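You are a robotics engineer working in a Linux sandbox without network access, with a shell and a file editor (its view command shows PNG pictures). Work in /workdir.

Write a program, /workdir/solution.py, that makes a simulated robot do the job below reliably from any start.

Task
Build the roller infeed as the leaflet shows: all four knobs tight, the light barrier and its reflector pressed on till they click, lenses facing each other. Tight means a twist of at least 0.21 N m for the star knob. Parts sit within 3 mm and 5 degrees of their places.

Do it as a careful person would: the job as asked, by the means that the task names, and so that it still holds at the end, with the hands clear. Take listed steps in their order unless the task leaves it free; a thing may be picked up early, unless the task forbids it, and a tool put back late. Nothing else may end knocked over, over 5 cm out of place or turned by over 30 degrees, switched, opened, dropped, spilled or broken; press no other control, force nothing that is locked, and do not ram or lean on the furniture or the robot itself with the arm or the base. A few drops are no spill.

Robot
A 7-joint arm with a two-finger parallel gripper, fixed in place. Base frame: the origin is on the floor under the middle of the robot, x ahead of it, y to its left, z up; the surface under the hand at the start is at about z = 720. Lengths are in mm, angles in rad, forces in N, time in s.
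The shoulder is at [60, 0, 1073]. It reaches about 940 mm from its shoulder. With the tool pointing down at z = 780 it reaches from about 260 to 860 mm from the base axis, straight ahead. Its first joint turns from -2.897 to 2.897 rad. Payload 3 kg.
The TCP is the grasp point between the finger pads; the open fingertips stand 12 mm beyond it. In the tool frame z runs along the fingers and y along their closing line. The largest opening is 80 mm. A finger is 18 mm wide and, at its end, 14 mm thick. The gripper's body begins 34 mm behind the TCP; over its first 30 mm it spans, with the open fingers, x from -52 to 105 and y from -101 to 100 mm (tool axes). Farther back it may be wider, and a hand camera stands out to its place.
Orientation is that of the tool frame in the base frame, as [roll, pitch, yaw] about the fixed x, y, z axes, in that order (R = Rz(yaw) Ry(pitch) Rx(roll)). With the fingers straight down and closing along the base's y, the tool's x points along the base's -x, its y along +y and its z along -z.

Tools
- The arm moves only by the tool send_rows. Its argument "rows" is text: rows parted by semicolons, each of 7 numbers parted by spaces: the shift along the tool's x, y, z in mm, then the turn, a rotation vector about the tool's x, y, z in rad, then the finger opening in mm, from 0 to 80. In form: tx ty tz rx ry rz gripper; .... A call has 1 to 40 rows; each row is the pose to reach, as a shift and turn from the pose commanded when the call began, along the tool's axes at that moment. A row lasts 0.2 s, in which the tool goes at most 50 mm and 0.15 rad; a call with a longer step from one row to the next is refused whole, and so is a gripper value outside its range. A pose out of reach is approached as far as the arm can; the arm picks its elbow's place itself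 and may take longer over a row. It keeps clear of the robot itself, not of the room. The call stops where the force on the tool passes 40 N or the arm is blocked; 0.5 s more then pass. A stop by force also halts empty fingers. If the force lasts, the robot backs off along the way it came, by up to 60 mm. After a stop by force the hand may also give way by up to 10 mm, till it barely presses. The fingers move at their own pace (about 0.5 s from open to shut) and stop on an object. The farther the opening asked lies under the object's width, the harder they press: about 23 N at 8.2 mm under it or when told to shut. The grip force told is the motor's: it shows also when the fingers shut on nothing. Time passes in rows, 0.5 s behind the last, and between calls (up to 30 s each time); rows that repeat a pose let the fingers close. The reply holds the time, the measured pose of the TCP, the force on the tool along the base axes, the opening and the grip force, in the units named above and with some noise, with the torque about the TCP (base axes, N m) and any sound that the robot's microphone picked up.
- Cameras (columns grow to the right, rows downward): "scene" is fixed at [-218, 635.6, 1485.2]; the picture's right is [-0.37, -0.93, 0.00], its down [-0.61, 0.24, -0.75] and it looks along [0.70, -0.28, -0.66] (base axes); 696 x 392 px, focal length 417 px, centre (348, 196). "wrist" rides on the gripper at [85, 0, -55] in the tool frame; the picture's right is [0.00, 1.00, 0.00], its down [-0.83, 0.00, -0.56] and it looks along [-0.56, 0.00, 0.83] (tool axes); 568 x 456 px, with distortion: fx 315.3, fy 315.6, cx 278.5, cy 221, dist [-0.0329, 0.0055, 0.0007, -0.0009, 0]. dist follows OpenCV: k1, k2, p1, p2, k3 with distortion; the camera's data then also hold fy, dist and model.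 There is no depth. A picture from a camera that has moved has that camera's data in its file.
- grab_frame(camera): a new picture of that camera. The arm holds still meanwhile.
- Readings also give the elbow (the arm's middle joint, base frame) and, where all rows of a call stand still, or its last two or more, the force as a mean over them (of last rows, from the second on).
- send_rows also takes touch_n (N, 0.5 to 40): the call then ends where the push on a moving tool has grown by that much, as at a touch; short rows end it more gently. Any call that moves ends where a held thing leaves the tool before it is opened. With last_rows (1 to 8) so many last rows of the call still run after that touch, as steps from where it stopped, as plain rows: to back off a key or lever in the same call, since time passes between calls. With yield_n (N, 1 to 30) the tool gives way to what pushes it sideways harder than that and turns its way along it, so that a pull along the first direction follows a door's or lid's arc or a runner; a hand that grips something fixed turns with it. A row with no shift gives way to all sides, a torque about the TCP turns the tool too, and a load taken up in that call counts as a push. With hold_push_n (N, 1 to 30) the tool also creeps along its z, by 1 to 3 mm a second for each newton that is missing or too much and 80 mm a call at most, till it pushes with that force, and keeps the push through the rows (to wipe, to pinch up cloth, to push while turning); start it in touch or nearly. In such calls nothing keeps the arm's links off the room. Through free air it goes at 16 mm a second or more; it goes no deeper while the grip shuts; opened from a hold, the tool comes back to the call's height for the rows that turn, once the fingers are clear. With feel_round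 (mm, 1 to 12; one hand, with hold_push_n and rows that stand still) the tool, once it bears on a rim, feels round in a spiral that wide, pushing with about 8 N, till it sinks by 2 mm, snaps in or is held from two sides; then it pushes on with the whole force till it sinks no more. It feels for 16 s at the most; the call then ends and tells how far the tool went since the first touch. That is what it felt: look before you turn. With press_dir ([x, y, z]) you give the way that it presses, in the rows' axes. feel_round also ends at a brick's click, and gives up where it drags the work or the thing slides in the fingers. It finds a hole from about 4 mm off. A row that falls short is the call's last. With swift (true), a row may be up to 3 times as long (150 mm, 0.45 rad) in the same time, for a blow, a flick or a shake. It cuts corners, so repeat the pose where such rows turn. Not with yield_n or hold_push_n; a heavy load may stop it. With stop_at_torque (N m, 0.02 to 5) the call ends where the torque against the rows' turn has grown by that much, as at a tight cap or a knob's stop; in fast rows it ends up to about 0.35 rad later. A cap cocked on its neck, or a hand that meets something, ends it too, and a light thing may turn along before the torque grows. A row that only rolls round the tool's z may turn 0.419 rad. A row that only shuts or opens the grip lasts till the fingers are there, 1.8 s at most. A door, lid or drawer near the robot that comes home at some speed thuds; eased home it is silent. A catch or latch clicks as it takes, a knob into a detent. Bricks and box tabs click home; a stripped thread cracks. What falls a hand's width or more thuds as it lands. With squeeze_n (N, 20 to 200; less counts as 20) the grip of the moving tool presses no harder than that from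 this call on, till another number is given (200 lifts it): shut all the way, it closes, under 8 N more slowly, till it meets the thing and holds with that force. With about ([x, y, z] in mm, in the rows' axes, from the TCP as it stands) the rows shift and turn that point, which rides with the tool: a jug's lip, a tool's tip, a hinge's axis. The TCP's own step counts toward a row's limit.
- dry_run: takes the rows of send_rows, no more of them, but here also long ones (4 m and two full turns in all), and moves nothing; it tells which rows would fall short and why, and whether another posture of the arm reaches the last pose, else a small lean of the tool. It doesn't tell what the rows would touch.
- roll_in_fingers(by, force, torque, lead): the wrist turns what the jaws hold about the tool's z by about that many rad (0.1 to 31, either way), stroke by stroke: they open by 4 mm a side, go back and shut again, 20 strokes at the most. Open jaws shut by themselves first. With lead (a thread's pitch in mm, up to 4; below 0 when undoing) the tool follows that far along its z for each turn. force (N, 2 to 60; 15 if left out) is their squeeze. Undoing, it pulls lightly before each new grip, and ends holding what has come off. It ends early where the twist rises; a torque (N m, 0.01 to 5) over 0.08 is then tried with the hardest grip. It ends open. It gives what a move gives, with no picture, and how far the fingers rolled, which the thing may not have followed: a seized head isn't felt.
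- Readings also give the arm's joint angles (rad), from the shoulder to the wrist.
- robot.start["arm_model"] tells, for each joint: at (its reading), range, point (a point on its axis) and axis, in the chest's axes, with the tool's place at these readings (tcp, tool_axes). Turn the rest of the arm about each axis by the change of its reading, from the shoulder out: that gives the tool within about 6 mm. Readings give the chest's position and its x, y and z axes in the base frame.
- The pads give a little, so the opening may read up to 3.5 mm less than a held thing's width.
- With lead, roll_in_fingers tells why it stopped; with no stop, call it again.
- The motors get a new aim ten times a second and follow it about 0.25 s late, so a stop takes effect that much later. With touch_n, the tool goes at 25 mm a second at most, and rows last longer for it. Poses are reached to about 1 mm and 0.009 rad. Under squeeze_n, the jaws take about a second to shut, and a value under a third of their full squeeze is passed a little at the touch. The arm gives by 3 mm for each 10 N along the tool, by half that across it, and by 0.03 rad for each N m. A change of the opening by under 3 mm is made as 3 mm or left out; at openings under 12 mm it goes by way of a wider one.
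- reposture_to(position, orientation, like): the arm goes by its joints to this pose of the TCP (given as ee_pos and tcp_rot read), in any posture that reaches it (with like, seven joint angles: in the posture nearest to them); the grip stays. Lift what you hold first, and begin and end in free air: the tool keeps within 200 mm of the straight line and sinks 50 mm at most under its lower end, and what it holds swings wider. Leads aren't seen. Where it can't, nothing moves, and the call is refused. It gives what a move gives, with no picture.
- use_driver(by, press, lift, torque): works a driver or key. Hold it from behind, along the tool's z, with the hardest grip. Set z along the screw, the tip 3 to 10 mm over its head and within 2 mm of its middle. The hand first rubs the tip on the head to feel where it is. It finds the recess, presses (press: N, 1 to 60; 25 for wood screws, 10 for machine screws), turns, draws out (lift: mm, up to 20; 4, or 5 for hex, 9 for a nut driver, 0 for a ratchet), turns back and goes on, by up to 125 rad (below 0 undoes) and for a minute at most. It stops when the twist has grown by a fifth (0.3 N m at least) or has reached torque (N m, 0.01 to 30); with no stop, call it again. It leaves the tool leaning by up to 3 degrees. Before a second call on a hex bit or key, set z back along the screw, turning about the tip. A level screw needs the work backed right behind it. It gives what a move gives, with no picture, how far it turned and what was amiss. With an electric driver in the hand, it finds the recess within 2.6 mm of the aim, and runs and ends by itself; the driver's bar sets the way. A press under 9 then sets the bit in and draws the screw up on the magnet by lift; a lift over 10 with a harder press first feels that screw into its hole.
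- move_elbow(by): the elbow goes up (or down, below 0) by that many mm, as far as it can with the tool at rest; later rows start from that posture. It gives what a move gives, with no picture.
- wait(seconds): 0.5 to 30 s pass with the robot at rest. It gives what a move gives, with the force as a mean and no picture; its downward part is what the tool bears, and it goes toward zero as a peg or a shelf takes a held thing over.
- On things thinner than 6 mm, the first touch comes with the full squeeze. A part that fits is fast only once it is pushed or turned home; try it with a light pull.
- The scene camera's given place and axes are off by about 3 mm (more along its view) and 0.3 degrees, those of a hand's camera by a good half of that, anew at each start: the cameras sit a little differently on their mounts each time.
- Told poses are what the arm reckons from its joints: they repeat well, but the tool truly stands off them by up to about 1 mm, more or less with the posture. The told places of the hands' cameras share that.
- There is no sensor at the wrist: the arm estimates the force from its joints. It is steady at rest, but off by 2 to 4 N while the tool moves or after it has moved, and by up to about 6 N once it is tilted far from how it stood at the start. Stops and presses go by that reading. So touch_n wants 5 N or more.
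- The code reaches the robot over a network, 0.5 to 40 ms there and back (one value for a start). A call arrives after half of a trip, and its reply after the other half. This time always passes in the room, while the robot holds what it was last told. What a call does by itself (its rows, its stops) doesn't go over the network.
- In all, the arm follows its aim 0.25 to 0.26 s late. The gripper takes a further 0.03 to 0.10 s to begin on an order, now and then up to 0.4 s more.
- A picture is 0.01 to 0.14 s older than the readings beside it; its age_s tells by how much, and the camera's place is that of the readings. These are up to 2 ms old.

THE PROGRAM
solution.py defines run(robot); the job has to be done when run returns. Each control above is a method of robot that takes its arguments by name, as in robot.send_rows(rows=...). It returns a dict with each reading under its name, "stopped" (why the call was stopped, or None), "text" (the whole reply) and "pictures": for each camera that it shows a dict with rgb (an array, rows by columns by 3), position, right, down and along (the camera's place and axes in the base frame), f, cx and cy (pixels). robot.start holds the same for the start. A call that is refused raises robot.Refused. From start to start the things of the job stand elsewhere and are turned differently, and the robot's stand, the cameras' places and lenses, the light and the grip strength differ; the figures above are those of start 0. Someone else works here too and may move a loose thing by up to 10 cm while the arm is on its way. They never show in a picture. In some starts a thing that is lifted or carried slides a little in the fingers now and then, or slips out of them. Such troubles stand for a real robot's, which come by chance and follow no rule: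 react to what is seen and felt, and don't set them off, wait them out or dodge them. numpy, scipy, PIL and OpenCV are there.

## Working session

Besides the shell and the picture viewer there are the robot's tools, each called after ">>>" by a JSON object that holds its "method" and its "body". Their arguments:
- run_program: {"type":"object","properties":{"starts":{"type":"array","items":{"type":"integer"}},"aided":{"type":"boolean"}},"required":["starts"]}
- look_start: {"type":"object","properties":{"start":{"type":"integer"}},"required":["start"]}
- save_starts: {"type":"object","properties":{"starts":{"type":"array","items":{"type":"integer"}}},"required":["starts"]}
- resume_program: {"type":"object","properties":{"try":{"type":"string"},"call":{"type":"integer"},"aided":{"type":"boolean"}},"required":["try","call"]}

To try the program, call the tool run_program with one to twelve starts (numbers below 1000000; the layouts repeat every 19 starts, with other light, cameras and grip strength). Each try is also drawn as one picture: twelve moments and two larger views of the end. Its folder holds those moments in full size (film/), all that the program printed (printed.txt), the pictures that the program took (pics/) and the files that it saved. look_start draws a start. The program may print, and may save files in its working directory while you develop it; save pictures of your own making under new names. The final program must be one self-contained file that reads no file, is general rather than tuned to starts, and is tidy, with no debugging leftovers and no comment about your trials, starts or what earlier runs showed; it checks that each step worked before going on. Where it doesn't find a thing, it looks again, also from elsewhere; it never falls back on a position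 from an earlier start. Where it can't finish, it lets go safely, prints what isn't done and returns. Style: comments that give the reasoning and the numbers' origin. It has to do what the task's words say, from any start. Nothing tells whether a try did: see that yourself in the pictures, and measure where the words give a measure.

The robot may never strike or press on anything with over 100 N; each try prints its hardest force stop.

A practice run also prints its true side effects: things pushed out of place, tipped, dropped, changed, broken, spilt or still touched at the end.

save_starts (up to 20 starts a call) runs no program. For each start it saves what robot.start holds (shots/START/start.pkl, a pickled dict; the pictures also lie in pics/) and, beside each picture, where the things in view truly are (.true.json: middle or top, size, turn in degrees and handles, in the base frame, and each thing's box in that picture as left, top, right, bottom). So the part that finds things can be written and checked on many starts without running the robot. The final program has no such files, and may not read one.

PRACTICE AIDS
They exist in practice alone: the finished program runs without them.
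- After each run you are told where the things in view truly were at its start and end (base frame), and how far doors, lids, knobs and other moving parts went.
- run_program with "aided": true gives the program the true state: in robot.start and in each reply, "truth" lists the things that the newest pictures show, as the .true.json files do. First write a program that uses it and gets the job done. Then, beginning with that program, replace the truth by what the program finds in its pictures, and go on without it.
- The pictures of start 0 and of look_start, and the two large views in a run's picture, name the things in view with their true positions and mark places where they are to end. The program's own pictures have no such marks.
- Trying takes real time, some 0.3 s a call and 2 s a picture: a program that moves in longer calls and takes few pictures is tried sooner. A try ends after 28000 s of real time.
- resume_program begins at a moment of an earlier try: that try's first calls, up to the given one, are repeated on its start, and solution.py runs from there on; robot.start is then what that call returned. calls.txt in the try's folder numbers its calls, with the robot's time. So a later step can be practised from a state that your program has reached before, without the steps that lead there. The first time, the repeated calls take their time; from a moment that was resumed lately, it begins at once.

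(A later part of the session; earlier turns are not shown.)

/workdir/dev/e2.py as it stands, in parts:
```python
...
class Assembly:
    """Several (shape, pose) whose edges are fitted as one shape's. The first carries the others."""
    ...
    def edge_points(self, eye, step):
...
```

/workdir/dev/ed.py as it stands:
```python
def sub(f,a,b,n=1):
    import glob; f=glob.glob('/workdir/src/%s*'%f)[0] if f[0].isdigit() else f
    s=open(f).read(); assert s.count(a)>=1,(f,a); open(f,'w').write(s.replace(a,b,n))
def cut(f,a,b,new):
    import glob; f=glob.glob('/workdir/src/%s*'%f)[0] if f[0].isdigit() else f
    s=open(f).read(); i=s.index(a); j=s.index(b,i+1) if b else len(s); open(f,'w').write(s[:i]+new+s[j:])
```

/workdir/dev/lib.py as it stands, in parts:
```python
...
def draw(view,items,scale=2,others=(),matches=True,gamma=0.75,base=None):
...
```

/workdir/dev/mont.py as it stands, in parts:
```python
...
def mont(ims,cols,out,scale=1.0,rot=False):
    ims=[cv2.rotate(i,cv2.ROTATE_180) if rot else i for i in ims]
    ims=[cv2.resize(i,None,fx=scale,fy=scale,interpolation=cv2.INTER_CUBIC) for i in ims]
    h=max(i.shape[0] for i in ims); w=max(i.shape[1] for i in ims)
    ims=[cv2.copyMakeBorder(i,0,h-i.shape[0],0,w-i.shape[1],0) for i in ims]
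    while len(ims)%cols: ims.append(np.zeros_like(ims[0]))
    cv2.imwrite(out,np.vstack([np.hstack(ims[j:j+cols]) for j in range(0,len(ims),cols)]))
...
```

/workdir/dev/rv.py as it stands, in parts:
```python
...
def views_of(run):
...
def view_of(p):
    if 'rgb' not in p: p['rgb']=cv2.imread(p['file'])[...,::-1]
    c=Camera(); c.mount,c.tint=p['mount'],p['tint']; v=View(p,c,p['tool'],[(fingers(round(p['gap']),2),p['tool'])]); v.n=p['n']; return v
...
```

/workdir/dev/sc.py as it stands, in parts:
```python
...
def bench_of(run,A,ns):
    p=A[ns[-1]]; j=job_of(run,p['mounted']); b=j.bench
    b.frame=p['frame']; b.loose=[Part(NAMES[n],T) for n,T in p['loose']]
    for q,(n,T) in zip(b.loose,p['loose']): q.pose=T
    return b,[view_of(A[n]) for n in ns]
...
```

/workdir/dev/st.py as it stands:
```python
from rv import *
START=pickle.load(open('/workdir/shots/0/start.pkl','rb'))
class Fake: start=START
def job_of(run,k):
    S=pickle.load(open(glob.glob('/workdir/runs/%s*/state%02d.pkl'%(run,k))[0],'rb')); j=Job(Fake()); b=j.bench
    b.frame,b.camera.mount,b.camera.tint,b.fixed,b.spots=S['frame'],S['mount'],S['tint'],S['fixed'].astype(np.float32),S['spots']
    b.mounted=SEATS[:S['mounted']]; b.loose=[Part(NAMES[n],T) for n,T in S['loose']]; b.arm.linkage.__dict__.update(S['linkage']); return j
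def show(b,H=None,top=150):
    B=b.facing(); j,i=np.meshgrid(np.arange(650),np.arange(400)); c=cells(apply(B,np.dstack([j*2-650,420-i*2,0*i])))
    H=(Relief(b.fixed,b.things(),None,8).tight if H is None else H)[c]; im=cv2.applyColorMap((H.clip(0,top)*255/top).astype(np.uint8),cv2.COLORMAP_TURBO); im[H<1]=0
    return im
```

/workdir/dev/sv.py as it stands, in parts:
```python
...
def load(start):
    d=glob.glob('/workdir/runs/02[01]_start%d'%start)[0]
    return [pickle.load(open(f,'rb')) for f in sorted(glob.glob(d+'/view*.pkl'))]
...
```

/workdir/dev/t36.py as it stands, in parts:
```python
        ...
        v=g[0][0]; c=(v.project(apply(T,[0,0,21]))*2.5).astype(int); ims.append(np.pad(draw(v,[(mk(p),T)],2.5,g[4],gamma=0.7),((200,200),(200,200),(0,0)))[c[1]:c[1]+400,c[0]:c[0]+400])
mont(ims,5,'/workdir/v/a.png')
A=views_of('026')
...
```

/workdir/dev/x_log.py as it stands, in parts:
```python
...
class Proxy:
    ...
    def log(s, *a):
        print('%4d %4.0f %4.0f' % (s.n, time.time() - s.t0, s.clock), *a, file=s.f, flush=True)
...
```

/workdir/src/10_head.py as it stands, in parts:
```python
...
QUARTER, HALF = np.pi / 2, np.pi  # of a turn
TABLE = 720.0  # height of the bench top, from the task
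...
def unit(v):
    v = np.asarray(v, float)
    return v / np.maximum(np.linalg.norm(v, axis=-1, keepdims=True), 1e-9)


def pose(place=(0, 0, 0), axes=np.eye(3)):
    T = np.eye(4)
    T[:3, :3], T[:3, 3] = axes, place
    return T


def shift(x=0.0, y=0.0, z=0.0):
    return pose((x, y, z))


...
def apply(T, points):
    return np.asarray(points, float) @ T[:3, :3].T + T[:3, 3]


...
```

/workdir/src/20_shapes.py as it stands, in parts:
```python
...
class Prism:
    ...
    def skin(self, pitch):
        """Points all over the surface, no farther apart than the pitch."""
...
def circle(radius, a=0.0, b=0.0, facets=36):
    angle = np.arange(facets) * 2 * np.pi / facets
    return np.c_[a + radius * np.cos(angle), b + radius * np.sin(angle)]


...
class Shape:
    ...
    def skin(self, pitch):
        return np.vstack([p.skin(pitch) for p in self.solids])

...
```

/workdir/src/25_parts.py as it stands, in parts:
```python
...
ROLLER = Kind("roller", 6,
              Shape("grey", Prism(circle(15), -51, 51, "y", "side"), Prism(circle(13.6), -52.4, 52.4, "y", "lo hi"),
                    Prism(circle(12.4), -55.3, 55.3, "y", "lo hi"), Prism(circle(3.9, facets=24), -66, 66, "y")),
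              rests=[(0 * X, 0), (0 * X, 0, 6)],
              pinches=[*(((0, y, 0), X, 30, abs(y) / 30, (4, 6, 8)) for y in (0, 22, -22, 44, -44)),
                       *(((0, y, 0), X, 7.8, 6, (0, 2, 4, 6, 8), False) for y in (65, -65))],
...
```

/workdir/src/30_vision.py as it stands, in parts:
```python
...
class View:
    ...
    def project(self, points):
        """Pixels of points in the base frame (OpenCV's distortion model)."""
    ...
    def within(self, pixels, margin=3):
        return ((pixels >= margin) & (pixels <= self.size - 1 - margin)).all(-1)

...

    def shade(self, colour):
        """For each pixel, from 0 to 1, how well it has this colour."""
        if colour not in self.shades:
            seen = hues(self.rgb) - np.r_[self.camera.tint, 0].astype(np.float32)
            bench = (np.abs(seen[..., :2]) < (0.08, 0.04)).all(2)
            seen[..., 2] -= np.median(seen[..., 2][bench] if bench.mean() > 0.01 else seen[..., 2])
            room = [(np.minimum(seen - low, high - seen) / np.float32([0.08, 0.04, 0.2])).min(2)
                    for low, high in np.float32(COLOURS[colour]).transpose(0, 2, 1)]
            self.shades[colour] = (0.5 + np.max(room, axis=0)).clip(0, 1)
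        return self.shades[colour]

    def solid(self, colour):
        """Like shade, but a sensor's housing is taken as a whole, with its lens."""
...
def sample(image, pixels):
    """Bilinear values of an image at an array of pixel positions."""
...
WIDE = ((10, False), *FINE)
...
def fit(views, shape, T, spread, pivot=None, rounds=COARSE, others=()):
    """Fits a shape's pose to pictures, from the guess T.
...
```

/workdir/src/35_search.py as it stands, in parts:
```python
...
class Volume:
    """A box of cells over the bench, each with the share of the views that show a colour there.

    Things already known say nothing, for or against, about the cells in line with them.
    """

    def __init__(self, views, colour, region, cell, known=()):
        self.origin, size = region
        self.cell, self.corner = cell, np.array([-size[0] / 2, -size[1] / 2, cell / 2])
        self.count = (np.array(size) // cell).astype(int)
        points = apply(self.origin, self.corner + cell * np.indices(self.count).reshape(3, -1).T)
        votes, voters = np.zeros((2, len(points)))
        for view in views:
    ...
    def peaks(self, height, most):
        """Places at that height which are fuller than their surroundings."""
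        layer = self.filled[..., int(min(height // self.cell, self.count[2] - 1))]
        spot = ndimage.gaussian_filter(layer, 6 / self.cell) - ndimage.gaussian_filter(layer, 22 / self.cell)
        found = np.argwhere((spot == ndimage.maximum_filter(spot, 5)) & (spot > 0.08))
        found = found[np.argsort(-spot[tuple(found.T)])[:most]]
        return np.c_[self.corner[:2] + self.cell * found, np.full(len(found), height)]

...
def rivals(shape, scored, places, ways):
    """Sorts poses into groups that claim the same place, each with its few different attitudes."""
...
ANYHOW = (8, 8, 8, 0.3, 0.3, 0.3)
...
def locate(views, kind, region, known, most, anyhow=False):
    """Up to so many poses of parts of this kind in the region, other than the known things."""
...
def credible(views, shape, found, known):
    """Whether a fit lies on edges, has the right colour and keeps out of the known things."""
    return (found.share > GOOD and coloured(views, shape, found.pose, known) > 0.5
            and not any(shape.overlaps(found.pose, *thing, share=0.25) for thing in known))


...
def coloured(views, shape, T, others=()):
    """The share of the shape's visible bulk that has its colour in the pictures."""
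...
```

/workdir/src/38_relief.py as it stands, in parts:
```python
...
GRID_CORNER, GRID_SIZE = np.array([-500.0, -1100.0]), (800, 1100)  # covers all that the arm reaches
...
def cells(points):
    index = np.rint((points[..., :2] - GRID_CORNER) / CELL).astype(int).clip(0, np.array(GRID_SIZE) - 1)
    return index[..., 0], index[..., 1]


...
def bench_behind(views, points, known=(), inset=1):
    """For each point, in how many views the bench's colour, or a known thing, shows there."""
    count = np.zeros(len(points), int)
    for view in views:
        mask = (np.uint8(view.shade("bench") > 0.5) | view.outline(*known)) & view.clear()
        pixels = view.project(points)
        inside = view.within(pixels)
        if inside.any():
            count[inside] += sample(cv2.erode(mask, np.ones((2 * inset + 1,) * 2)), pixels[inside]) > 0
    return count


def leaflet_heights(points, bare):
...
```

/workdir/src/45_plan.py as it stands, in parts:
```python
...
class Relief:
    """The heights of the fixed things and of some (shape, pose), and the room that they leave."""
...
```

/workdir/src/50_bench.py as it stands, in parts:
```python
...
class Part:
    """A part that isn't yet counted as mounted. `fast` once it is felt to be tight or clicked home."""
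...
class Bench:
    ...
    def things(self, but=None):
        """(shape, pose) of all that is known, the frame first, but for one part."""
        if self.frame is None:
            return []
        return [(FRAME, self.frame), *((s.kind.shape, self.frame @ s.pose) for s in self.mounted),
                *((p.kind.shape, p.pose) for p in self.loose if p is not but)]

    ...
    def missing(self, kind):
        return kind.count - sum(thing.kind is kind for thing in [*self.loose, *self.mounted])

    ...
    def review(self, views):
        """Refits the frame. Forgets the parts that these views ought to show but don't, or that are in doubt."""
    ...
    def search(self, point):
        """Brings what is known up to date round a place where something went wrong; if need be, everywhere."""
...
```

```bash
cd /workdir && cp -r src src_bak_036 && cd dev && cat > /tmp/e.py <<'EOF'
from ed import *
sub('30','''    def shade(self, colour):
''','''    def depths(self, things):
        """For each pixel, how far off the nearest of these (shape, pose) is, or else the arm's reach."""
        nearest = np.full(self.rgb.shape[:2], 5000, np.float32)
        for shape, T in things:
            points = apply(T, shape.skin(1.4))
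            pixels = self.project(points)
            inside = self.within(pixels, 0)
            column, row = np.rint(pixels[inside]).astype(int).T
            np.minimum.at(nearest, (row, column), np.linalg.norm(points[inside] - self.eye, axis=1))
        return cv2.erode(nearest, np.ones((5, 5), np.uint8))  # closes the gaps between the points

    def shade(self, colour):
''')
sub('35','''    Things already known say nothing, for or against, about the cells in line with them.
''','''    A view says nothing about the cells behind a known thing, nor about those before one of that colour.
''')
sub('35','''        for view in views:
            pixels = view.project(points)
            inside = view.within(pixels)
            if inside.any():
                clear = view.clear(known).astype(np.float32)
                seen = sample(np.dstack([view.solid(colour) * clear, clear]), pixels[inside])
                votes[inside] += seen[:, 0]
                voters[inside] += seen[:, 1]
''','''        alike = [thing for thing in known if thing[0].colour in (colour, "metal" if colour == "grey" else colour)]
        for view in views:
            pixels = view.project(points)
            inside = view.within(pixels)
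            if inside.any():
                shade, depth = sample(np.dstack([view.solid(colour), view.depths(known) * view.clear(alike)]),
                                      pixels[inside]).T
                shown = np.linalg.norm(points[inside] - view.eye, axis=1) < depth
                votes[inside] += shade * shown
                voters[inside] += shown
''')
EOF
python /tmp/e.py; cat > t50.py <<'EOF'
from sc import *
R=pickle.load(open('cases.pkl','rb')); sel=sys.argv[1]; part=eval(sys.argv[2]) if len(sys.argv)>2 else slice(None); cache={}
for run,ns,pt,t,on in [r for r in R if eval(sel,dict(on=r[4],name=r[3]['name'],run=r[0],ns=r[1]))][part]:
    if run not in cache: cache={run:views_of(run)}
    b,vs=bench_of(run,cache[run],ns); t0=time.time(); k=NAMES[t['name']]
    b.review(vs); n0=len(b.loose); res=''
    for region,anyhow in (((shift(*pt),(480,480,72)),False),((shift(*pt),(420,420,120)),True)):
        F=locate(vs,k,region,b.things(),max(b.missing(k),1),anyhow)
        d=[np.linalg.norm(Part(k,f.pose).middle-t['centre']) for f in F]
        res+=' | '+' '.join('%s %.1f %.2f/%d'%('ok' if x<5 else 'WRONG',x,f.share,f.tried) for x,f in zip(d,F))
        if F: break
    print(run,ns[-1],t['name'],'ON' if on else '',res if F else 'NONE','%.0fs'%(time.time()-t0),flush=True)
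EOF
(python t50.py "on" "slice(0,None,2)" > /tmp/a.txt &  python t50.py "on" "slice(1,None,2)" > /tmp/b.txt; wait); sort /tmp/a.txt /tmp/b.txt
```

```text
036_start100 88 roller ON  |  | ok 0.6 0.92/381 13s
036_start101 191 guide rail ON  | ok 0.6 0.92/958 5s
036_start102 210 roller ON NONE 16s
036_start102 240 roller ON NONE 15s
036_start102 266 roller ON NONE 13s
036_start103 88 roller ON  |  | ok 0.7 0.87/352 11s
036_start104 438 star knob ON NONE 15s
036_start104 726 star knob ON  |  | ok 1.2 0.81/159 15s
036_start105 157 roller ON  |  | WRONG 5.1 0.91/341 14s
036_start105 192 roller ON NONE 13s
036_start105 220 roller ON NONE 14s
036_start105 244 roller ON NONE 14s
036_start105 395 roller ON NONE 14s
036_start105 423 roller ON NONE 14s
036_start105 430 roller ON NONE 13s
036_start105 637 guide rail ON NONE 7s
036_start105 667 guide rail ON NONE 9s
036_start105 674 guide rail ON NONE 5s
036_start105 70 roller ON  | ok 0.6 0.90/317 7s
036_start106 427 star knob ON NONE 10s
036_start106 457 star knob ON NONE 8s
036_start106 662 star knob ON NONE 9s
036_start107 401 star knob ON NONE 11s
036_start107 431 star knob ON NONE 11s
036_start107 599 star knob ON NONE 10sTraceback (most recent call last):
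  File "/tmp/e.py", line 1, in <module>
    from ed import *
ModuleNotFoundError: No module named 'ed'
```

```bash
cd /workdir/dev && cp /tmp/a.txt /tmp/a0.txt; PYTHONPATH=. python /tmp/e.py; (python t50.py "on" "slice(0,None,2)" > /tmp/a.txt &  python t50.py "on" "slice(1,None,2)" > /tmp/b.txt; wait); sort /tmp/a.txt /tmp/b.txt
```

```text
036_start100 88 roller ON  |  | ok 0.6 0.92/378 14s
036_start101 191 guide rail ON  | ok 0.6 0.92/958 5s
036_start102 210 roller ON NONE 19s
036_start102 240 roller ON NONE 14s
036_start102 266 roller ON NONE 17s
036_start103 88 roller ON  |  | ok 0.7 0.87/352 12s
036_start104 438 star knob ON  |  | ok 1.3 0.76/156 11s
036_start104 726 star knob ON  |  | ok 1.6 0.82/164 12s
036_start105 157 roller ON  |  | WRONG 5.1 0.91/338 16s
036_start105 192 roller ON NONE 15s
036_start105 220 roller ON NONE 17s
036_start105 244 roller ON NONE 17s
036_start105 395 roller ON  |  | ok 0.5 0.86/351 17s
036_start105 423 roller ON  |  | ok 0.7 0.88/329 18s
036_start105 430 roller ON  |  | ok 0.6 0.87/348 16s
036_start105 637 guide rail ON  |  | ok 0.5 0.83/944 12s
036_start105 667 guide rail ON  |  | ok 0.5 0.85/815 10s
036_start105 674 guide rail ON  |  | ok 0.7 0.87/929 10s
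036_start105 70 roller ON  | ok 0.6 0.90/319 7s
036_start106 427 star knob ON  |  | ok 2.0 0.83/183 12s
036_start106 457 star knob ON  |  | ok 2.5 0.79/177 10s
036_start106 662 star knob ON  |  | ok 2.4 0.80/122 10s
036_start107 401 star knob ON NONE 15s
036_start107 431 star knob ON  |  | ok 2.1 0.73/201 10s
036_start107 599 star knob ON  |  | ok 2.2 0.70/200 9s
```

```bash
cd /workdir/dev && cat > t51.py <<'EOF'
from sc import *
ims=[]
for run,ns in eval(sys.argv[1]):
    A=views_of(run)
    for n in ns:
        im=draw(view_of(A[n]),[],1.1); cv2.putText(im,run[-3:]+' '+str(n),(5,20),0,0.7,(0,0,255),2); ims.append(im)
mont(ims,3,'/workdir/v/a.png')
EOF
python t51.py "[('036_start102',[205,207,210]),('036_start105',[187,189,192]),('036_start107',[396,398,401])]"
```

```text
(no output)
```

View /workdir/v/a.png

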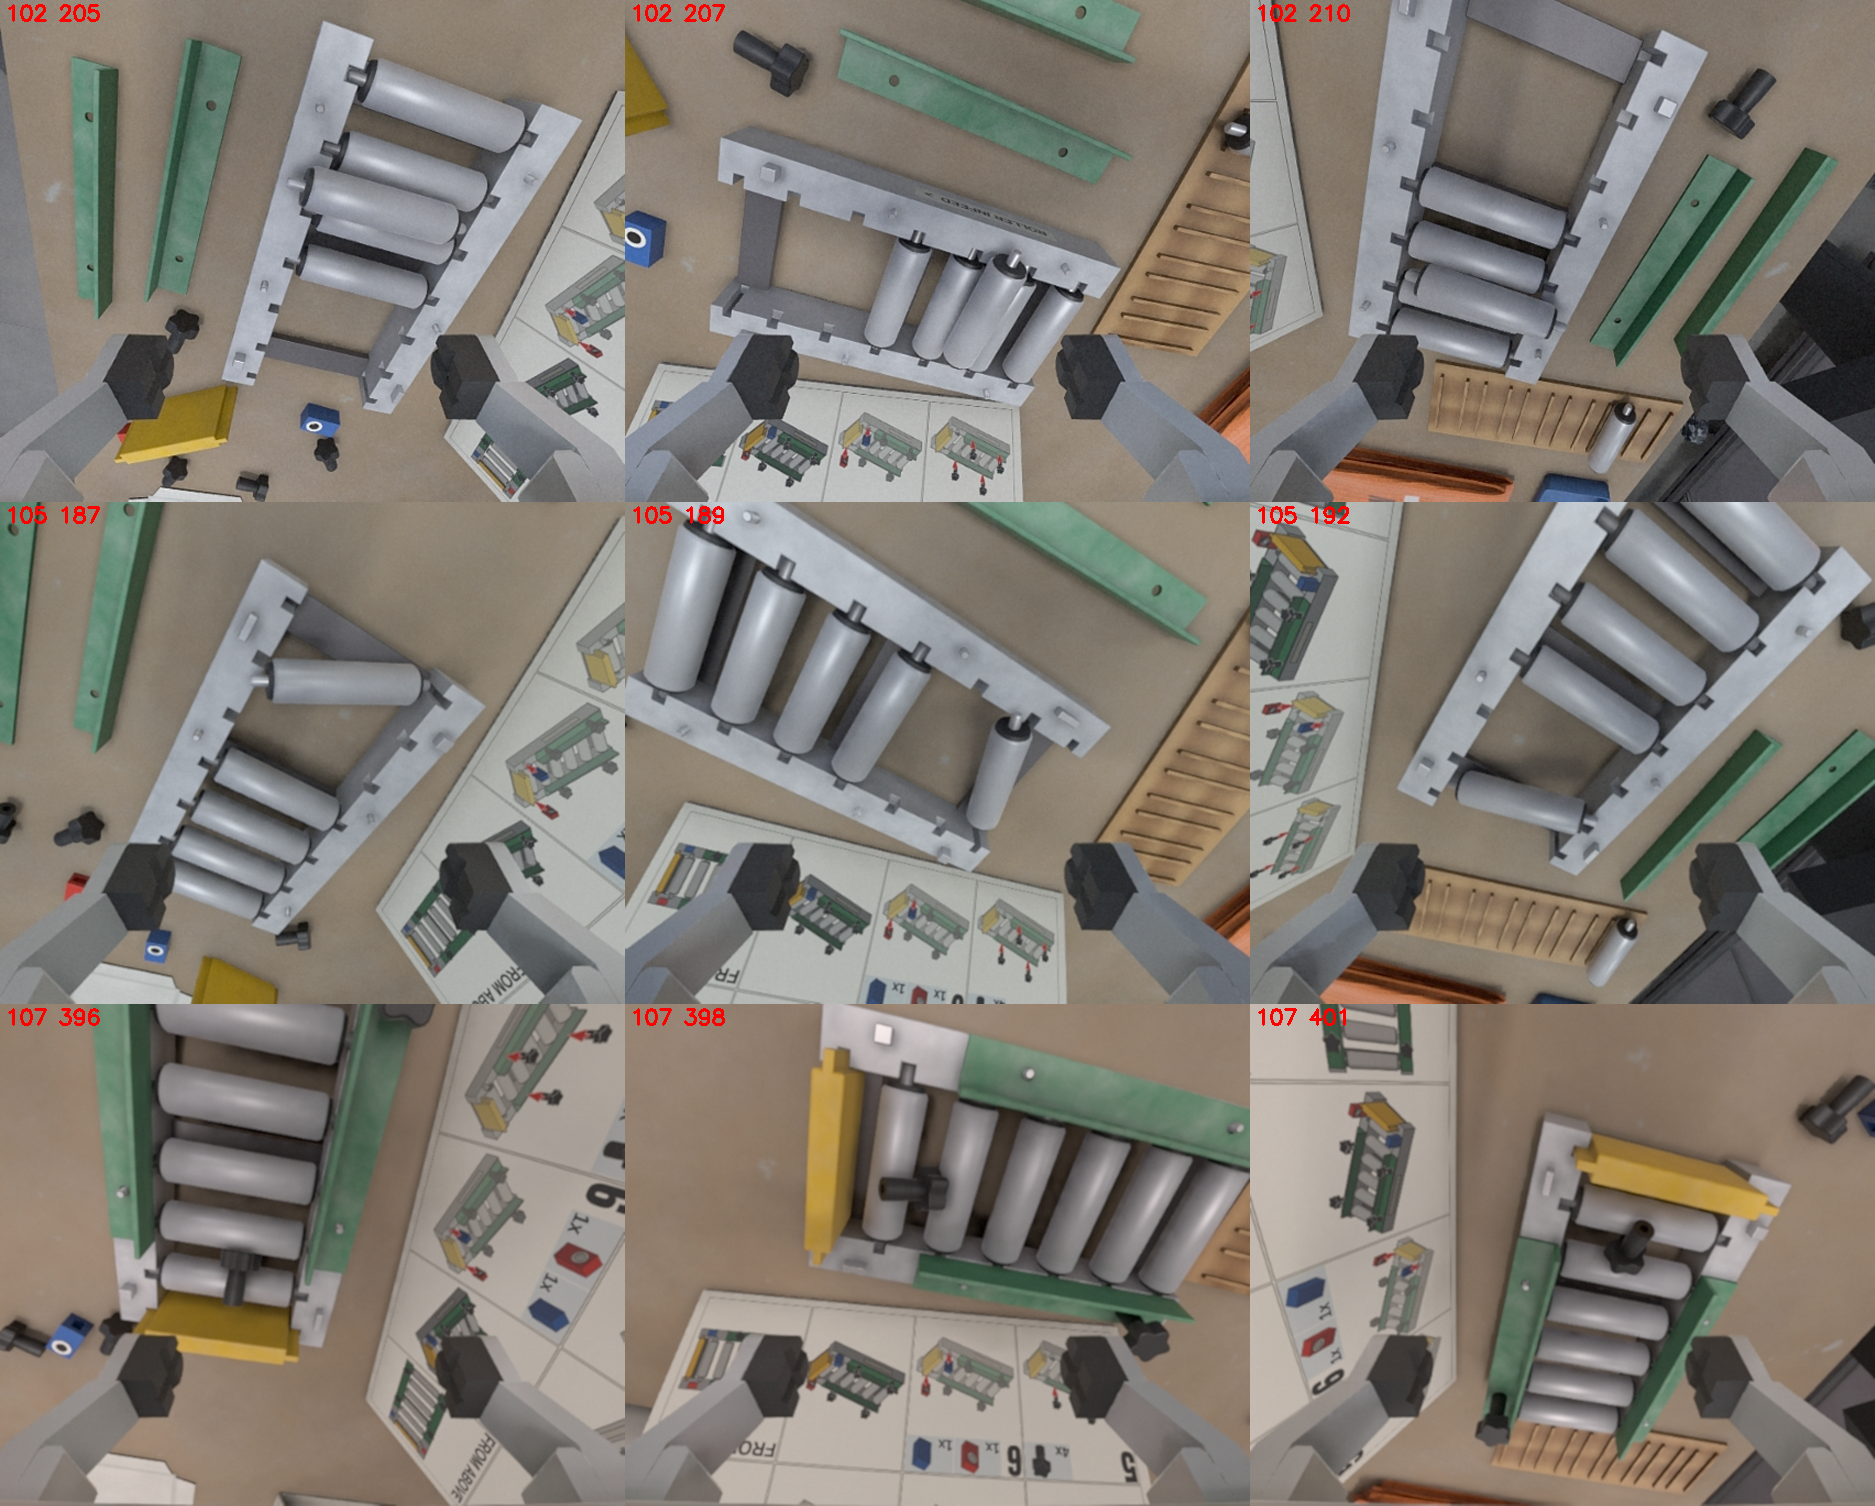

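```bash
cd /workdir/dev && cat > t52.py <<'EOF'
from sc import *
R=pickle.load(open('cases.pkl','rb'))
for run,ns,pt,t,on in [r for r in R if (r[0][-3:],r[1][-1]) in eval(sys.argv[1])]:
    b,vs=bench_of(run,views_of(run),ns); k=NAMES[t['name']]; b.review(vs); known=b.things()
    V=Volume(vs,k.shape.colour,(shift(*pt),(420,420,120)),3,known)
    c=np.array(t['centre'],float); print(run,t)
    for h in range(10,120,12):
        P=V.peaks(h,12)
        if len(P): print(h,np.linalg.norm(P+pt-c,axis=1).round())
    S=V.search(k.shape,None)
    print([(round(s,2),round(np.linalg.norm(apply(T,k.shape.middle)-c))) for s,T in S[::10]])
    for g in rivals(k.shape,S,4,12):
        fs=[fit(vs,k.shape,T,ANYHOW,others=known) for T in g]
        print([(round(np.linalg.norm(apply(f.pose,k.shape.middle)-c)),round(f.share,2),f.tried,round(coloured(vs,k.shape,f.pose,known),2)) for f in fs])
EOF
python t52.py "[('105',192),('107',401),('105',157)]" | sed 's/np.float64//g'
```

```text
036_start105 {'name': 'roller', 'centre': [461.0, 506.0, 746.0], 'size': [30.0, 133.0, 30.0], 'yaw': -8.0, 'tilt': 0, 'foot_top_z': [731.0, 761.0]}
10 [ 50. 161.  50. 240. 130. 139. 121. 117. 189. 194. 223. 193.]
22 [ 47.  47.  20. 161. 243. 128. 119. 182. 180. 198. 206. 230.]
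34 [316.  41.  48. 246. 143. 125. 118. 112. 213. 166. 189. 158.]
46 [ 50. 309.  21.  33. 132. 303. 249. 114. 213. 123. 110. 127.]
58 [288.  37.  56. 126. 224. 294. 109. 237. 280. 133. 186. 219.]
70 [270.  53. 212. 118. 285. 107. 139. 267. 176. 241. 217. 248.]
82 [263. 255.  67. 112. 278. 142. 254. 204. 213. 171. 249. 140.]
94 [112.  80. 257. 140. 260. 244. 187. 223. 140. 150.  93. 228.]
106 [226. 140. 109. 249. 234. 209. 184. 286. 126. 103. 145. 248.]
118 [143. 220. 138.  94. 241. 214. 200. 228. 273. 256. 155. 112.]
[((0.73), 147), ((0.7), 136), ((0.69), 139), ((0.68), 124), ((0.68), 123), ((0.68), 131), ((0.67), 227), ((0.67), 163), ((0.67), 32), ((0.66), 130), ((0.66), 28), ((0.66), 135), ((0.66), 32), ((0.65), 138), ((0.65), 34), ((0.65), 146), ((0.64), 129), ((0.64), 6), ((0.64), 9), ((0.63), 135), ((0.63), 29), ((0.63), 230), ((0.62), 130), ((0.62), 253), ((0.61), 147)]
[(142, (0.41), 259, (0.98)), (142, (0.41), 257, (0.98)), (128, (0.31), 280, (0.99)), (130, (0.3), 222, (0.98)), (162, (0.29), 234, (0.89)), (134, (0.38), 205, (0.95)), (133, (0.39), 201, (0.96)), (133, (0.33), 204, (0.95)), (133, (0.28), 205, (0.94)), (131, (0.33), 221, (0.96)), (147, (0.37), 202, (0.96)), (143, (0.31), 210, (0.97))]
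[(217, (0.26), 224, (0.98)), (217, (0.23), 213, (0.99)), (218, (0.19), 211, (0.99)), (236, (0.41), 190, (0.99)), (220, (0.24), 214, (0.99)), (221, (0.28), 168, (0.99)), (266, (0.24), 151, (0.96)), (224, (0.22), 208, (0.99)), (252, (0.19), 122, (0.94)), (267, (0.23), 151, (0.98)), (222, (0.25), 215, (0.99)), (228, (0.19), 198, (0.98))]
[(257, (0.26), 157, (0.98)), (256, (0.45), 154, (0.99)), (249, (0.47), 177, (0.99)), (288, (0.24), 127, (0.91)), (289, (0.31), 145, (0.77)), (253, (0.49), 153, (0.99))]
[(37, (0.24), 344, (0.96)), (36, (0.27), 339, (0.97)), (28, (0.26), 278, (0.99)), (28, (0.25), 280, (0.98)), (39, (0.22), 343, (0.97)), (1, (0.91), 338, (1.0)), (37, (0.27), 338, (0.96)), (37, (0.27), 340, (0.98)), (37, (0.27), 337, (0.96)), (37, (0.26), 341, (0.97)), (23, (0.23), 278, (0.95)), (1, (0.91), 337, (1.0))]
036_start105 {'name': 'roller', 'centre': [454.0, 463.0, 757.0], 'size': [30.0, 133.0, 30.0], 'yaw': 145.0, 'tilt': 154, 'foot_top_z': [724.0, 790.0]}
10 [168. 247. 293. 257.  28. 210. 225. 152. 235.  43. 228.  67.]
22 [ 20. 303. 165.  38. 247.  53. 147. 218. 200. 266. 235. 168.]
34 [ 41. 161.  43. 249. 208. 294. 281. 144. 194. 214. 166. 254.]
46 [295.  44.  21. 160. 250. 285. 140. 215. 266. 239. 144. 160.]
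58 [ 45. 161. 277. 229.  47. 134. 277. 132. 284. 140. 206. 252.]
70 [ 53.  53. 271. 128. 226. 145. 133. 164. 240. 144. 170. 190.]
82 [ 64. 140. 254.  64. 151. 230. 118. 219. 153. 129. 216.  86.]
94 [207. 131. 245. 223. 149. 148.  90. 210. 214.  75. 182.  87.]
106 [316. 204. 206. 146. 238. 106. 126. 220. 275. 172. 169.  91.]
118 [142. 292. 200. 129. 258. 196. 107. 232. 220. 260. 198. 195.]
[((0.71), 158), ((0.68), 171), ((0.67), 225), ((0.67), 163), ((0.66), 224), ((0.65), 160), ((0.65), 312), ((0.64), 159), ((0.63), 168), ((0.63), 156), ((0.63), 153), ((0.62), 218), ((0.62), 161), ((0.62), 287), ((0.61), 145), ((0.61), 141), ((0.61), 254), ((0.6), 145), ((0.6), 174), ((0.6), 163), ((0.59), 9), ((0.59), 249), ((0.58), 150), ((0.58), 225), ((0.57), 134)]
[(166, (0.33), 193, (0.98)), (209, (0.29), 215, (0.99)), (215, (0.21), 191, (0.87)), (167, (0.38), 192, (0.98)), (170, (0.39), 190, (0.98)), (185, (0.43), 206, (0.98)), (175, (0.31), 196, (0.99)), (157, (0.32), 289, (0.99)), (179, (0.36), 218, (0.99)), (186, (0.48), 188, (0.98)), (181, (0.33), 210, (0.96)), (163, (0.3), 270, (0.99))]
[(288, (0.25), 106, (0.91)), (296, (0.28), 94, (0.83)), (334, (0.27), 116, (0.95)), (284, (0.18), 130, (0.91)), (304, (0.32), 118, (0.88)), (309, (0.17), 122, (0.8)), (270, (0.21), 113, (0.88)), (243, (0.15), 144, (0.97))]
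[(170, (0.32), 240, (0.99)), (189, (0.3), 166, (0.94)), (212, (0.17), 139, (0.82)), (178, (0.23), 243, (0.99)), (191, (0.3), 203, (0.85))]
[(244, (0.13), 197, (0.79)), (239, (0.25), 177, (0.99)), (224, (0.25), 186, (0.99)), (228, (0.26), 190, (0.98)), (242, (0.22), 173, (0.99)), (316, (0.4), 130, (0.71)), (176, (0.27), 244, (0.99)), (257, (0.31), 157, (0.99)), (237, (0.28), 179, (0.99)), (291, (0.33), 127, (0.88)), (274, (0.31), 147, (0.96)), (288, (0.31), 124, (0.92))]
036_start107 {'name': 'star knob', 'centre': [623.0, 382.0, 775.0], 'size': [31.0, 32.0, 42.0], 'yaw': 89.0, 'tilt': 117, 'foot_top_z': [747.0, 803.0]}
10 [ 47. 119. 266. 109.  84.  80. 250.  47. 216. 236. 165. 125.]
22 [ 34. 105. 112. 111.  77.  74.  54.  55. 241. 203. 255. 158.]
34 [ 22. 109.  45. 183. 102. 113. 191.  44. 202.  70.  50. 159.]
46 [ 11. 109. 197. 173.  41. 201. 117. 103. 192. 160.  65.  81.]
58 [  9. 187. 242. 103.  62. 114.  77.  38. 174. 154. 186. 143.]
70 [ 16. 232. 179. 166. 181. 125. 160. 263. 167.  50. 182. 231.]
82 [212. 220.  27.  48. 115. 164. 121.  63. 184. 169. 262. 163.]
94 [196. 265.  42. 125. 163. 209.  58. 275. 328. 345. 123.  95.]
106 [267.  69. 180. 125. 125. 235.  95.  95. 234.  62.  53.  56.]
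118 [249. 169.  72. 207. 213. 230.  65.  91. 239. 118. 290. 250.]
[((0.76), 4), ((0.72), 10), ((0.71), 4), ((0.7), 16), ((0.68), 14), ((0.67), 12), ((0.66), 107), ((0.66), 8), ((0.65), 8), ((0.64), 22), ((0.63), 37), ((0.63), 9), ((0.62), 103), ((0.62), 174), ((0.61), 178), ((0.61), 20), ((0.6), 43), ((0.6), 217), ((0.6), 40), ((0.6), 234), ((0.59), 215), ((0.59), 43), ((0.59), 39), ((0.58), 228), ((0.58), 37)]
[(3, (0.42), 186, (1.0)), (4, (0.3), 196, (0.98)), (10, (0.3), 200, (0.99)), (3, (0.4), 211, (0.98)), (8, (0.28), 191, (0.99)), (8, (0.28), 200, (0.99)), (3, (0.4), 186, (0.99)), (4, (0.27), 223, (0.99)), (13, (0.22), 207, (0.97)), (4, (0.32), 215, (0.97)), (2, (0.52), 208, (0.98)), (3, (0.43), 183, (0.98))]
[(108, (0.24), 68, (0.93)), (116, (0.15), 48, (0.95)), (113, (0.33), 82, (0.93)), (111, (0.25), 80, (0.93)), (103, (0.28), 133, (0.91)), (105, (0.28), 107, (0.91)), (109, (0.19), 98, (0.93)), (105, (0.43), 113, (0.88)), (109, (0.26), 89, (0.94)), (104, (0.25), 115, (0.92)), (106, (0.45), 118, (0.88)), (105, (0.4), 116, (0.85))]
[(18, (0.23), 115, (0.99)), (7, (0.24), 147, (0.99)), (19, (0.16), 114, (0.99)), (10, (0.2), 136, (0.99)), (23, (0.13), 124, (0.99)), (25, (0.31), 71, (0.99)), (48, (0.32), 77, (0.98)), (26, (0.21), 87, (0.99)), (31, (0.13), 89, (0.98)), (48, (0.15), 65, (0.98)), (27, (0.26), 91, (0.99)), (59, (0.25), 67, (0.98))]
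[(167, (0.26), 38, (0.76)), (178, (0.25), 32, (0.99)), (170, (0.4), 40, (0.98)), (175, (0.27), 33, (0.99)), (171, (0.4), 25, (0.97)), (174, (0.26), 34, (0.98)), (169, (0.28), 50, (0.99)), (178, (0.22), 27, (0.96)), (180, (0.15), 41, (0.99)), (171, (0.18), 33, (0.97)), (172, (0.06), 32, (0.86)), (175, (0.26), 39, (0.99))]
```

```bash
cd /workdir/dev && cat > t53.py <<'EOF'
from sc import *
def fallen_rollers(views, known):
    heights = Relief(np.zeros(GRID_SIZE, np.float32), known, None, 0).tight
    x, y, yaw = np.random.default_rng(0).uniform((-170, -70, 0), (170, 70, HALF), (200000, 3)).T
    middles = apply(known[0][1], np.c_[x, y, 0 * x])
    along, across = (np.c_[np.cos(a), np.sin(a), 0 * a] for a in (yaw, yaw + QUARTER))
    stations = np.array([-64, *np.linspace(-54, 54, 9), 64])
    radii = np.where(np.abs(stations) < 55, 15, 3.9)
    under = np.array([np.max([heights[cells(middles + s * along + r * np.sin(a) * across)] + r * np.cos(a)
                              for a in np.linspace(-1, 1, 5)], axis=0) for s, r in zip(stations, radii)], np.float32)
    slopes = np.linspace(-0.4, 0.4, 17)
    lying = np.array([(under - np.float32(slope * stations[:, None])).max(0) for slope in slopes])
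    middles[:, 2], along[:, 2] = TABLE + lying.min(0), slopes[lying.argmin(0)]
    along = unit(along)
    sides = []
    for view in views:
        grey = cv2.GaussianBlur(np.log(view.tones[..., 0] + 4), (0, 0), 1.2)
        out = unit(np.cross(along, view.eye - middles))
        for side in (out, -out):
            steps = [np.abs(np.subtract(*(sample(grey, view.project(middles + s * along + r * side)) for r in (13, 17))))
                     for s in np.linspace(-45, 45, 6)]
            sides.append(np.minimum(steps, 0.15).mean(0))
    scores = np.sort(sides, axis=0)[:4].mean(0)
    return [(scores[k], pose(middles[k], np.c_[-across[k], along[k], np.cross(-across[k], along[k])])) for k in np.argsort(-scores)[:300]]
R=pickle.load(open('cases.pkl','rb'))
for run,ns,pt,t,on in [r for r in R if r[4] and r[3]['name']=='roller'][eval(sys.argv[1])]:
    b,vs=bench_of(run,views_of(run),ns); k=ROLLER; b.review(vs); known=b.things(); c=np.array(t['centre'],float); t0=time.time()
    S=fallen_rollers(vs,known); t1=time.time()
    print(run,ns,'%.0fs'%(t1-t0),[(round(s,3),round(np.linalg.norm(apply(T,k.shape.middle)-c))) for s,T in S[:10]+S[10::60]])
    for g in rivals(k.shape,S,4,6):
        fs=[fit(vs,k.shape,T,ANYHOW,rounds=WIDE,others=known) for T in g]
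        print('    ',[(round(np.linalg.norm(apply(f.pose,k.shape.middle)-c)),round(f.share,2),int(credible(vs,k.shape,f,known))) for f in fs])
EOF
(python t53.py "slice(0,None,2)" > /tmp/a.txt 2>&1 &  python t53.py "slice(1,None,2)" > /tmp/b.txt 2>&1; wait); cat /tmp/a.txt /tmp/b.txt | sed -E 's/np.float(64|32)\(([0-9.]+)\)/\2/g'
```

```text
036_start100 [84, 86, 88] 2s [(0.14, 3), (0.131, 10), (0.131, 9), (0.129, 10), (0.128, 34), (0.126, 10), (0.125, 8), (0.123, 8), (0.122, 12), (0.122, 8), (0.121, 9), (0.112, 9), (0.108, 47), (0.106, 33), (0.104, 9)]
     [(1, 0.91, 1), (1, 0.91, 1), (1, 0.91, 1), (1, 0.91, 1), (4, 0.45, 0), (1, 0.9, 1)]
     [(34, 0.22, 0), (31, 0.28, 0), (40, 0.21, 0), (41, 0.17, 0), (31, 0.31, 0), (37, 0.29, 0)]
     [(80, 0.24, 0), (77, 0.24, 0), (87, 0.22, 0), (82, 0.2, 0), (77, 0.18, 0), (86, 0.21, 0)]
036_start102 [235, 237, 240] 5s [(0.134, 34), (0.133, 34), (0.133, 33), (0.133, 35), (0.132, 33), (0.129, 37), (0.129, 44), (0.129, 35), (0.129, 45), (0.128, 20), (0.128, 39), (0.122, 39), (0.12, 54), (0.118, 53), (0.117, 20)]
     [(34, 0.31, 0), (19, 0.28, 0), (39, 0.34, 0), (31, 0.31, 0), (38, 0.35, 0), (31, 0.24, 0)]
     [(46, 0.47, 0), (40, 0.27, 0), (44, 0.25, 0), (54, 0.31, 0), (58, 0.34, 0), (44, 0.26, 0)]
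     [(98, 0.21, 0), (28, 0.38, 0), (26, 0.29, 0)]
     [(20, 0.45, 0), (16, 0.36, 0), (15, 0.29, 0), (1, 0.89, 1), (9, 0.39, 0), (15, 0.3, 0)]
036_start103 [84, 86, 88] 2s [(0.132, 6), (0.13, 10), (0.128, 14), (0.128, 6), (0.127, 9), (0.126, 7), (0.125, 6), (0.125, 32), (0.124, 6), (0.122, 13), (0.122, 38), (0.109, 14), (0.106, 43), (0.104, 38), (0.103, 45)]
     [(1, 0.85, 1), (1, 0.86, 1), (5, 0.5, 0), (1, 0.86, 1), (1, 0.86, 1), (1, 0.85, 1)]
     [(34, 0.29, 0), (38, 0.31, 0), (38, 0.28, 0), (34, 0.33, 0), (35, 0.3, 0), (31, 0.36, 0)]
036_start105 [152, 154, 157] 2s [(0.145, 12), (0.135, 14), (0.134, 12), (0.134, 18), (0.131, 14), (0.131, 9), (0.13, 10), (0.13, 5), (0.13, 21), (0.13, 8), (0.129, 22), (0.119, 230), (0.117, 193), (0.115, 226), (0.114, 30)]
     [(1, 0.91, 1), (10, 0.48, 0), (9, 0.53, 0), (1, 0.9, 1), (11, 0.49, 0), (1, 0.9, 1)]
     [(221, 0.22, 0), (221, 0.16, 0), (230, 0.22, 0), (226, 0.24, 0), (230, 0.39, 0), (212, 0.26, 0)]
     [(187, 0.2, 0), (193, 0.18, 0), (191, 0.23, 0), (186, 0.17, 0), (187, 0.18, 0), (187, 0.21, 0)]
036_start105 [216, 218, 220] 4s [(0.142, 1), (0.142, 1), (0.126, 24), (0.125, 202), (0.125, 209), (0.124, 196), (0.124, 205), (0.123, 198), (0.123, 225), (0.122, 196), (0.122, 4), (0.118, 150), (0.116, 150), (0.115, 154), (0.114, 189)]
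     [(1, 0.87, 1), (15, 0.5, 0), (1, 0.87, 1), (15, 0.49, 0), (1, 0.86, 1), (12, 0.53, 0)]
     [(202, 0.19, 0), (207, 0.19, 0), (198, 0.23, 0), (206, 0.18, 0), (203, 0.23, 0), (195, 0.22, 0)]
     [(225, 0.31, 0), (227, 0.25, 0)]
     [(160, 0.21, 0), (164, 0.21, 0), (153, 0.2, 0), (156, 0.27, 0), (160, 0.19, 0), (147, 0.24, 0)]
036_start105 [390, 392, 395] 2s [(0.142, 7), (0.139, 7), (0.132, 6), (0.131, 14), (0.13, 8), (0.13, 25), (0.13, 26), (0.129, 30), (0.129, 7), (0.128, 141), (0.128, 149), (0.123, 149), (0.121, 153), (0.12, 185), (0.119, 179)]
     [(1, 0.86, 1), (10, 0.38, 0), (27, 0.23, 0), (9, 0.31, 0), (3, 0.65, 1), (7, 0.4, 0)]
     [(28, 0.26, 0), (30, 0.29, 0), (30, 0.22, 0), (27, 0.19, 0), (31, 0.25, 0), (27, 0.21, 0)]
     [(144, 0.4, 0), (146, 0.21, 0), (158, 0.19, 0), (143, 0.17, 0), (155, 0.24, 0), (111, 0.2, 0)]
     [(101, 0.21, 0), (103, 0.34, 0), (101, 0.2, 0), (103, 0.33, 0), (94, 0.2, 0), (104, 0.17, 0)]
036_start105 [426, 428, 430] 2s [(0.142, 7), (0.138, 7), (0.135, 140), (0.134, 8), (0.133, 13), (0.13, 187), (0.128, 186), (0.127, 8), (0.127, 140), (0.127, 78), (0.127, 157), (0.123, 78), (0.121, 153), (0.12, 169), (0.119, 181)]
     [(1, 0.85, 1), (10, 0.4, 0), (7, 0.38, 0), (26, 0.48, 0), (27, 0.25, 0), (6, 0.45, 0)]
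     [(145, 0.38, 0), (155, 0.22, 0), (142, 0.16, 0), (139, 0.2, 0), (115, 0.23, 0), (145, 0.2, 0)]
     [(186, 0.36, 0), (184, 0.23, 0), (187, 0.23, 0), (184, 0.17, 0), (186, 0.2, 0), (179, 0.22, 0)]
     [(75, 0.31, 0), (107, 0.2, 0), (101, 0.22, 0), (99, 0.26, 0), (102, 0.19, 0), (98, 0.17, 0)]
036_start102 [205, 207, 210] 5s [(0.13, 33), (0.128, 54), (0.126, 34), (0.126, 50), (0.125, 47), (0.124, 51), (0.124, 51), (0.124, 50), (0.123, 30), (0.123, 33), (0.123, 38), (0.118, 54), (0.116, 13), (0.115, 32), (0.114, 51)]
     [(32, 0.4, 0), (24, 0.36, 0), (30, 0.25, 0), (37, 0.43, 0), (29, 0.31, 0), (40, 0.25, 0)]
     [(57, 0.17, 0), (50, 0.28, 0), (48, 0.3, 0), (49, 0.27, 0), (52, 0.27, 0), (45, 0.29, 0)]
     [(10, 0.34, 0), (11, 0.32, 0), (10, 0.36, 0), (10, 0.32, 0), (10, 0.33, 0), (16, 0.28, 0)]
     [(103, 0.3, 0)]
036_start102 [261, 263, 266] 2s [(0.143, 37), (0.139, 37), (0.139, 41), (0.139, 42), (0.138, 41), (0.137, 41), (0.137, 34), (0.137, 42), (0.136, 39), (0.136, 42), (0.135, 49), (0.13, 49), (0.128, 80), (0.126, 86), (0.125, 44)]
     [(38, 0.45, 0), (36, 0.35, 0), (35, 0.33, 0), (47, 0.31, 0), (41, 0.31, 0), (45, 0.32, 0)]
     [(75, 0.29, 0), (79, 0.32, 0), (79, 0.36, 0), (70, 0.29, 0), (80, 0.29, 0), (83, 0.28, 0)]
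     [(103, 0.34, 0)]
036_start105 [65, 67, 70] 2s [(0.15, 4), (0.15, 1), (0.15, 1), (0.15, 1), (0.15, 3), (0.147, 1), (0.145, 6), (0.143, 4), (0.143, 6), (0.14, 2), (0.139, 5), (0.107, 7), (0.102, 8), (0.098, 13), (0.096, 29)]
     [(1, 0.91, 1), (1, 0.91, 1), (1, 0.9, 1), (1, 0.9, 1), (12, 0.58, 1), (21, 0.34, 0)]
     [(35, 0.27, 0), (37, 0.26, 0), (35, 0.26, 0), (30, 0.26, 0), (42, 0.25, 0)]
     [(53, 0.21, 0), (58, 0.21, 0), (60, 0.2, 0)]
     [(62, 0.21, 0), (58, 0.22, 0)]
036_start105 [187, 189, 192] 3s [(0.145, 1), (0.145, 1), (0.133, 196), (0.132, 196), (0.128, 199), (0.128, 196), (0.128, 200), (0.127, 7), (0.127, 199), (0.127, 22), (0.126, 193), (0.121, 180), (0.12, 187), (0.119, 152), (0.117, 154)]
     [(1, 0.87, 1), (1, 0.87, 1), (20, 0.28, 0), (21, 0.22, 0)]
     [(197, 0.21, 0), (199, 0.21, 0), (199, 0.21, 0), (195, 0.25, 0), (198, 0.23, 0), (191, 0.25, 0)]
     [(153, 0.24, 0), (151, 0.22, 0), (156, 0.22, 0), (151, 0.18, 0), (141, 0.26, 0), (162, 0.18, 0)]
036_start105 [240, 242, 244] 4s [(0.15, 1), (0.15, 1), (0.15, 7), (0.141, 16), (0.138, 3), (0.136, 8), (0.136, 148), (0.135, 9), (0.134, 7), (0.134, 16), (0.134, 12), (0.124, 109), (0.122, 157), (0.12, 134), (0.12, 159)]
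     [(1, 0.85, 1), (1, 0.86, 1), (1, 0.86, 1), (17, 0.47, 0), (13, 0.51, 0), (27, 0.42, 0)]
     [(152, 0.39, 0), (146, 0.21, 0), (161, 0.23, 0), (166, 0.23, 0), (151, 0.19, 0), (148, 0.19, 0)]
     [(193, 0.4, 0), (193, 0.32, 0), (192, 0.27, 0), (187, 0.24, 0), (191, 0.21, 0), (194, 0.22, 0)]
     [(35, 0.31, 0), (33, 0.24, 0), (34, 0.31, 0), (39, 0.26, 0), (45, 0.2, 0), (40, 0.28, 0)]
036_start105 [419, 421, 423] 2s [(0.147, 26), (0.139, 30), (0.139, 22), (0.138, 23), (0.137, 33), (0.137, 34), (0.137, 28), (0.136, 28), (0.136, 21), (0.136, 31), (0.136, 32), (0.128, 28), (0.125, 112), (0.124, 103), (0.123, 23)]
     [(22, 0.44, 0), (20, 0.36, 0), (31, 0.26, 0), (20, 0.26, 0), (49, 0.19, 0), (35, 0.32, 0)]
     [(190, 0.23, 0), (156, 0.23, 0), (195, 0.21, 0), (200, 0.21, 0), (200, 0.18, 0), (183, 0.19, 0)]
     [(66, 0.2, 0), (64, 0.25, 0), (61, 0.26, 0), (65, 0.2, 0), (115, 0.23, 0), (56, 0.22, 0)]
     [(109, 0.23, 0), (99, 0.37, 0), (100, 0.36, 0), (99, 0.34, 0), (110, 0.23, 0), (106, 0.2, 0)]
```

```bash
cd /workdir/dev && python - <<'EOF'
s=open('t53.py').read()
a=s.index("    sides = []"); b=s.index("    return [(scores[k]")
s=s[:a]+'''    sides = []
    for view in views:
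        edges = np.hypot(*np.gradient(cv2.GaussianBlur(np.log(view.tones[..., 0] + 4), (0, 0), 1))).clip(0, CAP)
        for column, row in view.project(next(Assembly(known).edge_points(view.eye, 1))):
            cv2.circle(edges, (round(column), round(row)), RAD, FILL * CAP, -1)
        out = 15 * unit(np.cross(along, view.eye - middles))
        sides += [np.mean([sample(edges, view.project(middles + s * along + side)) for s in np.linspace(-45, 45, 6)], 0)
                  for side in (out, -out)]
    scores = np.sort(sides, axis=0)[:NS].mean(0)
'''+s[b:]
s=s.replace("R=pickle","CAP,RAD,FILL,NS=eval(sys.argv[2])\nR=pickle")
s=s[:s.index("    print(run,ns,")]+'''    d=np.array([np.linalg.norm(apply(T,k.shape.middle)-c) for s,T in S]); hits=[]
    for g in rivals(k.shape,S,4,6):
        fs=[fit(vs,k.shape,T,ANYHOW,rounds=WIDE,others=known) for T in g]
        hits.append(sum(np.linalg.norm(apply(f.pose,k.shape.middle)-c)<2.5 for f in fs))
    print(run[-3:],ns[-1],'first',np.argmax(d<10) if (d<10).any() else None,'n',(d<10).sum(),hits,end='; ')
'''
open('t53.py','w').write(s)
EOF
(python t53.py "slice(None)" "0.04,2,0.3,6" > /tmp/a.txt 2>&1 &  python t53.py "slice(None)" "0.04,2,0.0,4" > /tmp/b.txt 2>&1; wait); (cat /tmp/a.txt; echo; cat /tmp/b.txt) | sed -E 's/np.(int|float)(64|32)\(([0-9.]+)\)/\3/g'
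```

```text
100 88 first 0 n 48 [5, 0, 0]; 102 210 first 2 n 10 [0, 0, 0, 0]; 102 240 first 15 n 16 [0, 0, 0, 0]; 102 266 first None n 0 [0, 0, 0]; 103 88 first 0 n 54 [4, 0, 0]; 105 70 first 0 n 101 [4, 0, 0]; 105 157 first 9 n 55 [3, 0, 0, 0]; 105 192 first 0 n 32 [2, 0, 0, 0]; 105 220 first 0 n 29 [3, 0, 0]; 105 244 first 0 n 31 [3, 0, 0, 0]; 105 395 first 0 n 38 [2, 0, 0, 0]; 105 423 first 0 n 20 [1, 0, 0, 0]; 105 430 first 0 n 41 [2, 0, 0, 0]; 
100 88 first 0 n 60 [5, 0]; 102 210 first 10 n 5 [0, 0, 0, 0]; 102 240 first 28 n 18 [0, 0, 0]; 102 266 first None n 0 [0, 0, 0]; 103 88 first 0 n 67 [4, 0, 0, 0]; 105 70 first 0 n 101 [4, 0, 0, 0]; 105 157 first 10 n 51 [2, 0]; 105 192 first 0 n 37 [2, 0, 0, 0]; 105 220 first 0 n 24 [3, 0, 0, 0]; 105 244 first 0 n 34 [3, 0, 0, 0]; 105 395 first 0 n 44 [2, 0, 0, 0]; 105 423 first 0 n 18 [0, 0, 0, 0]; 105 430 first 0 n 50 [2, 0, 0, 0]; 
```

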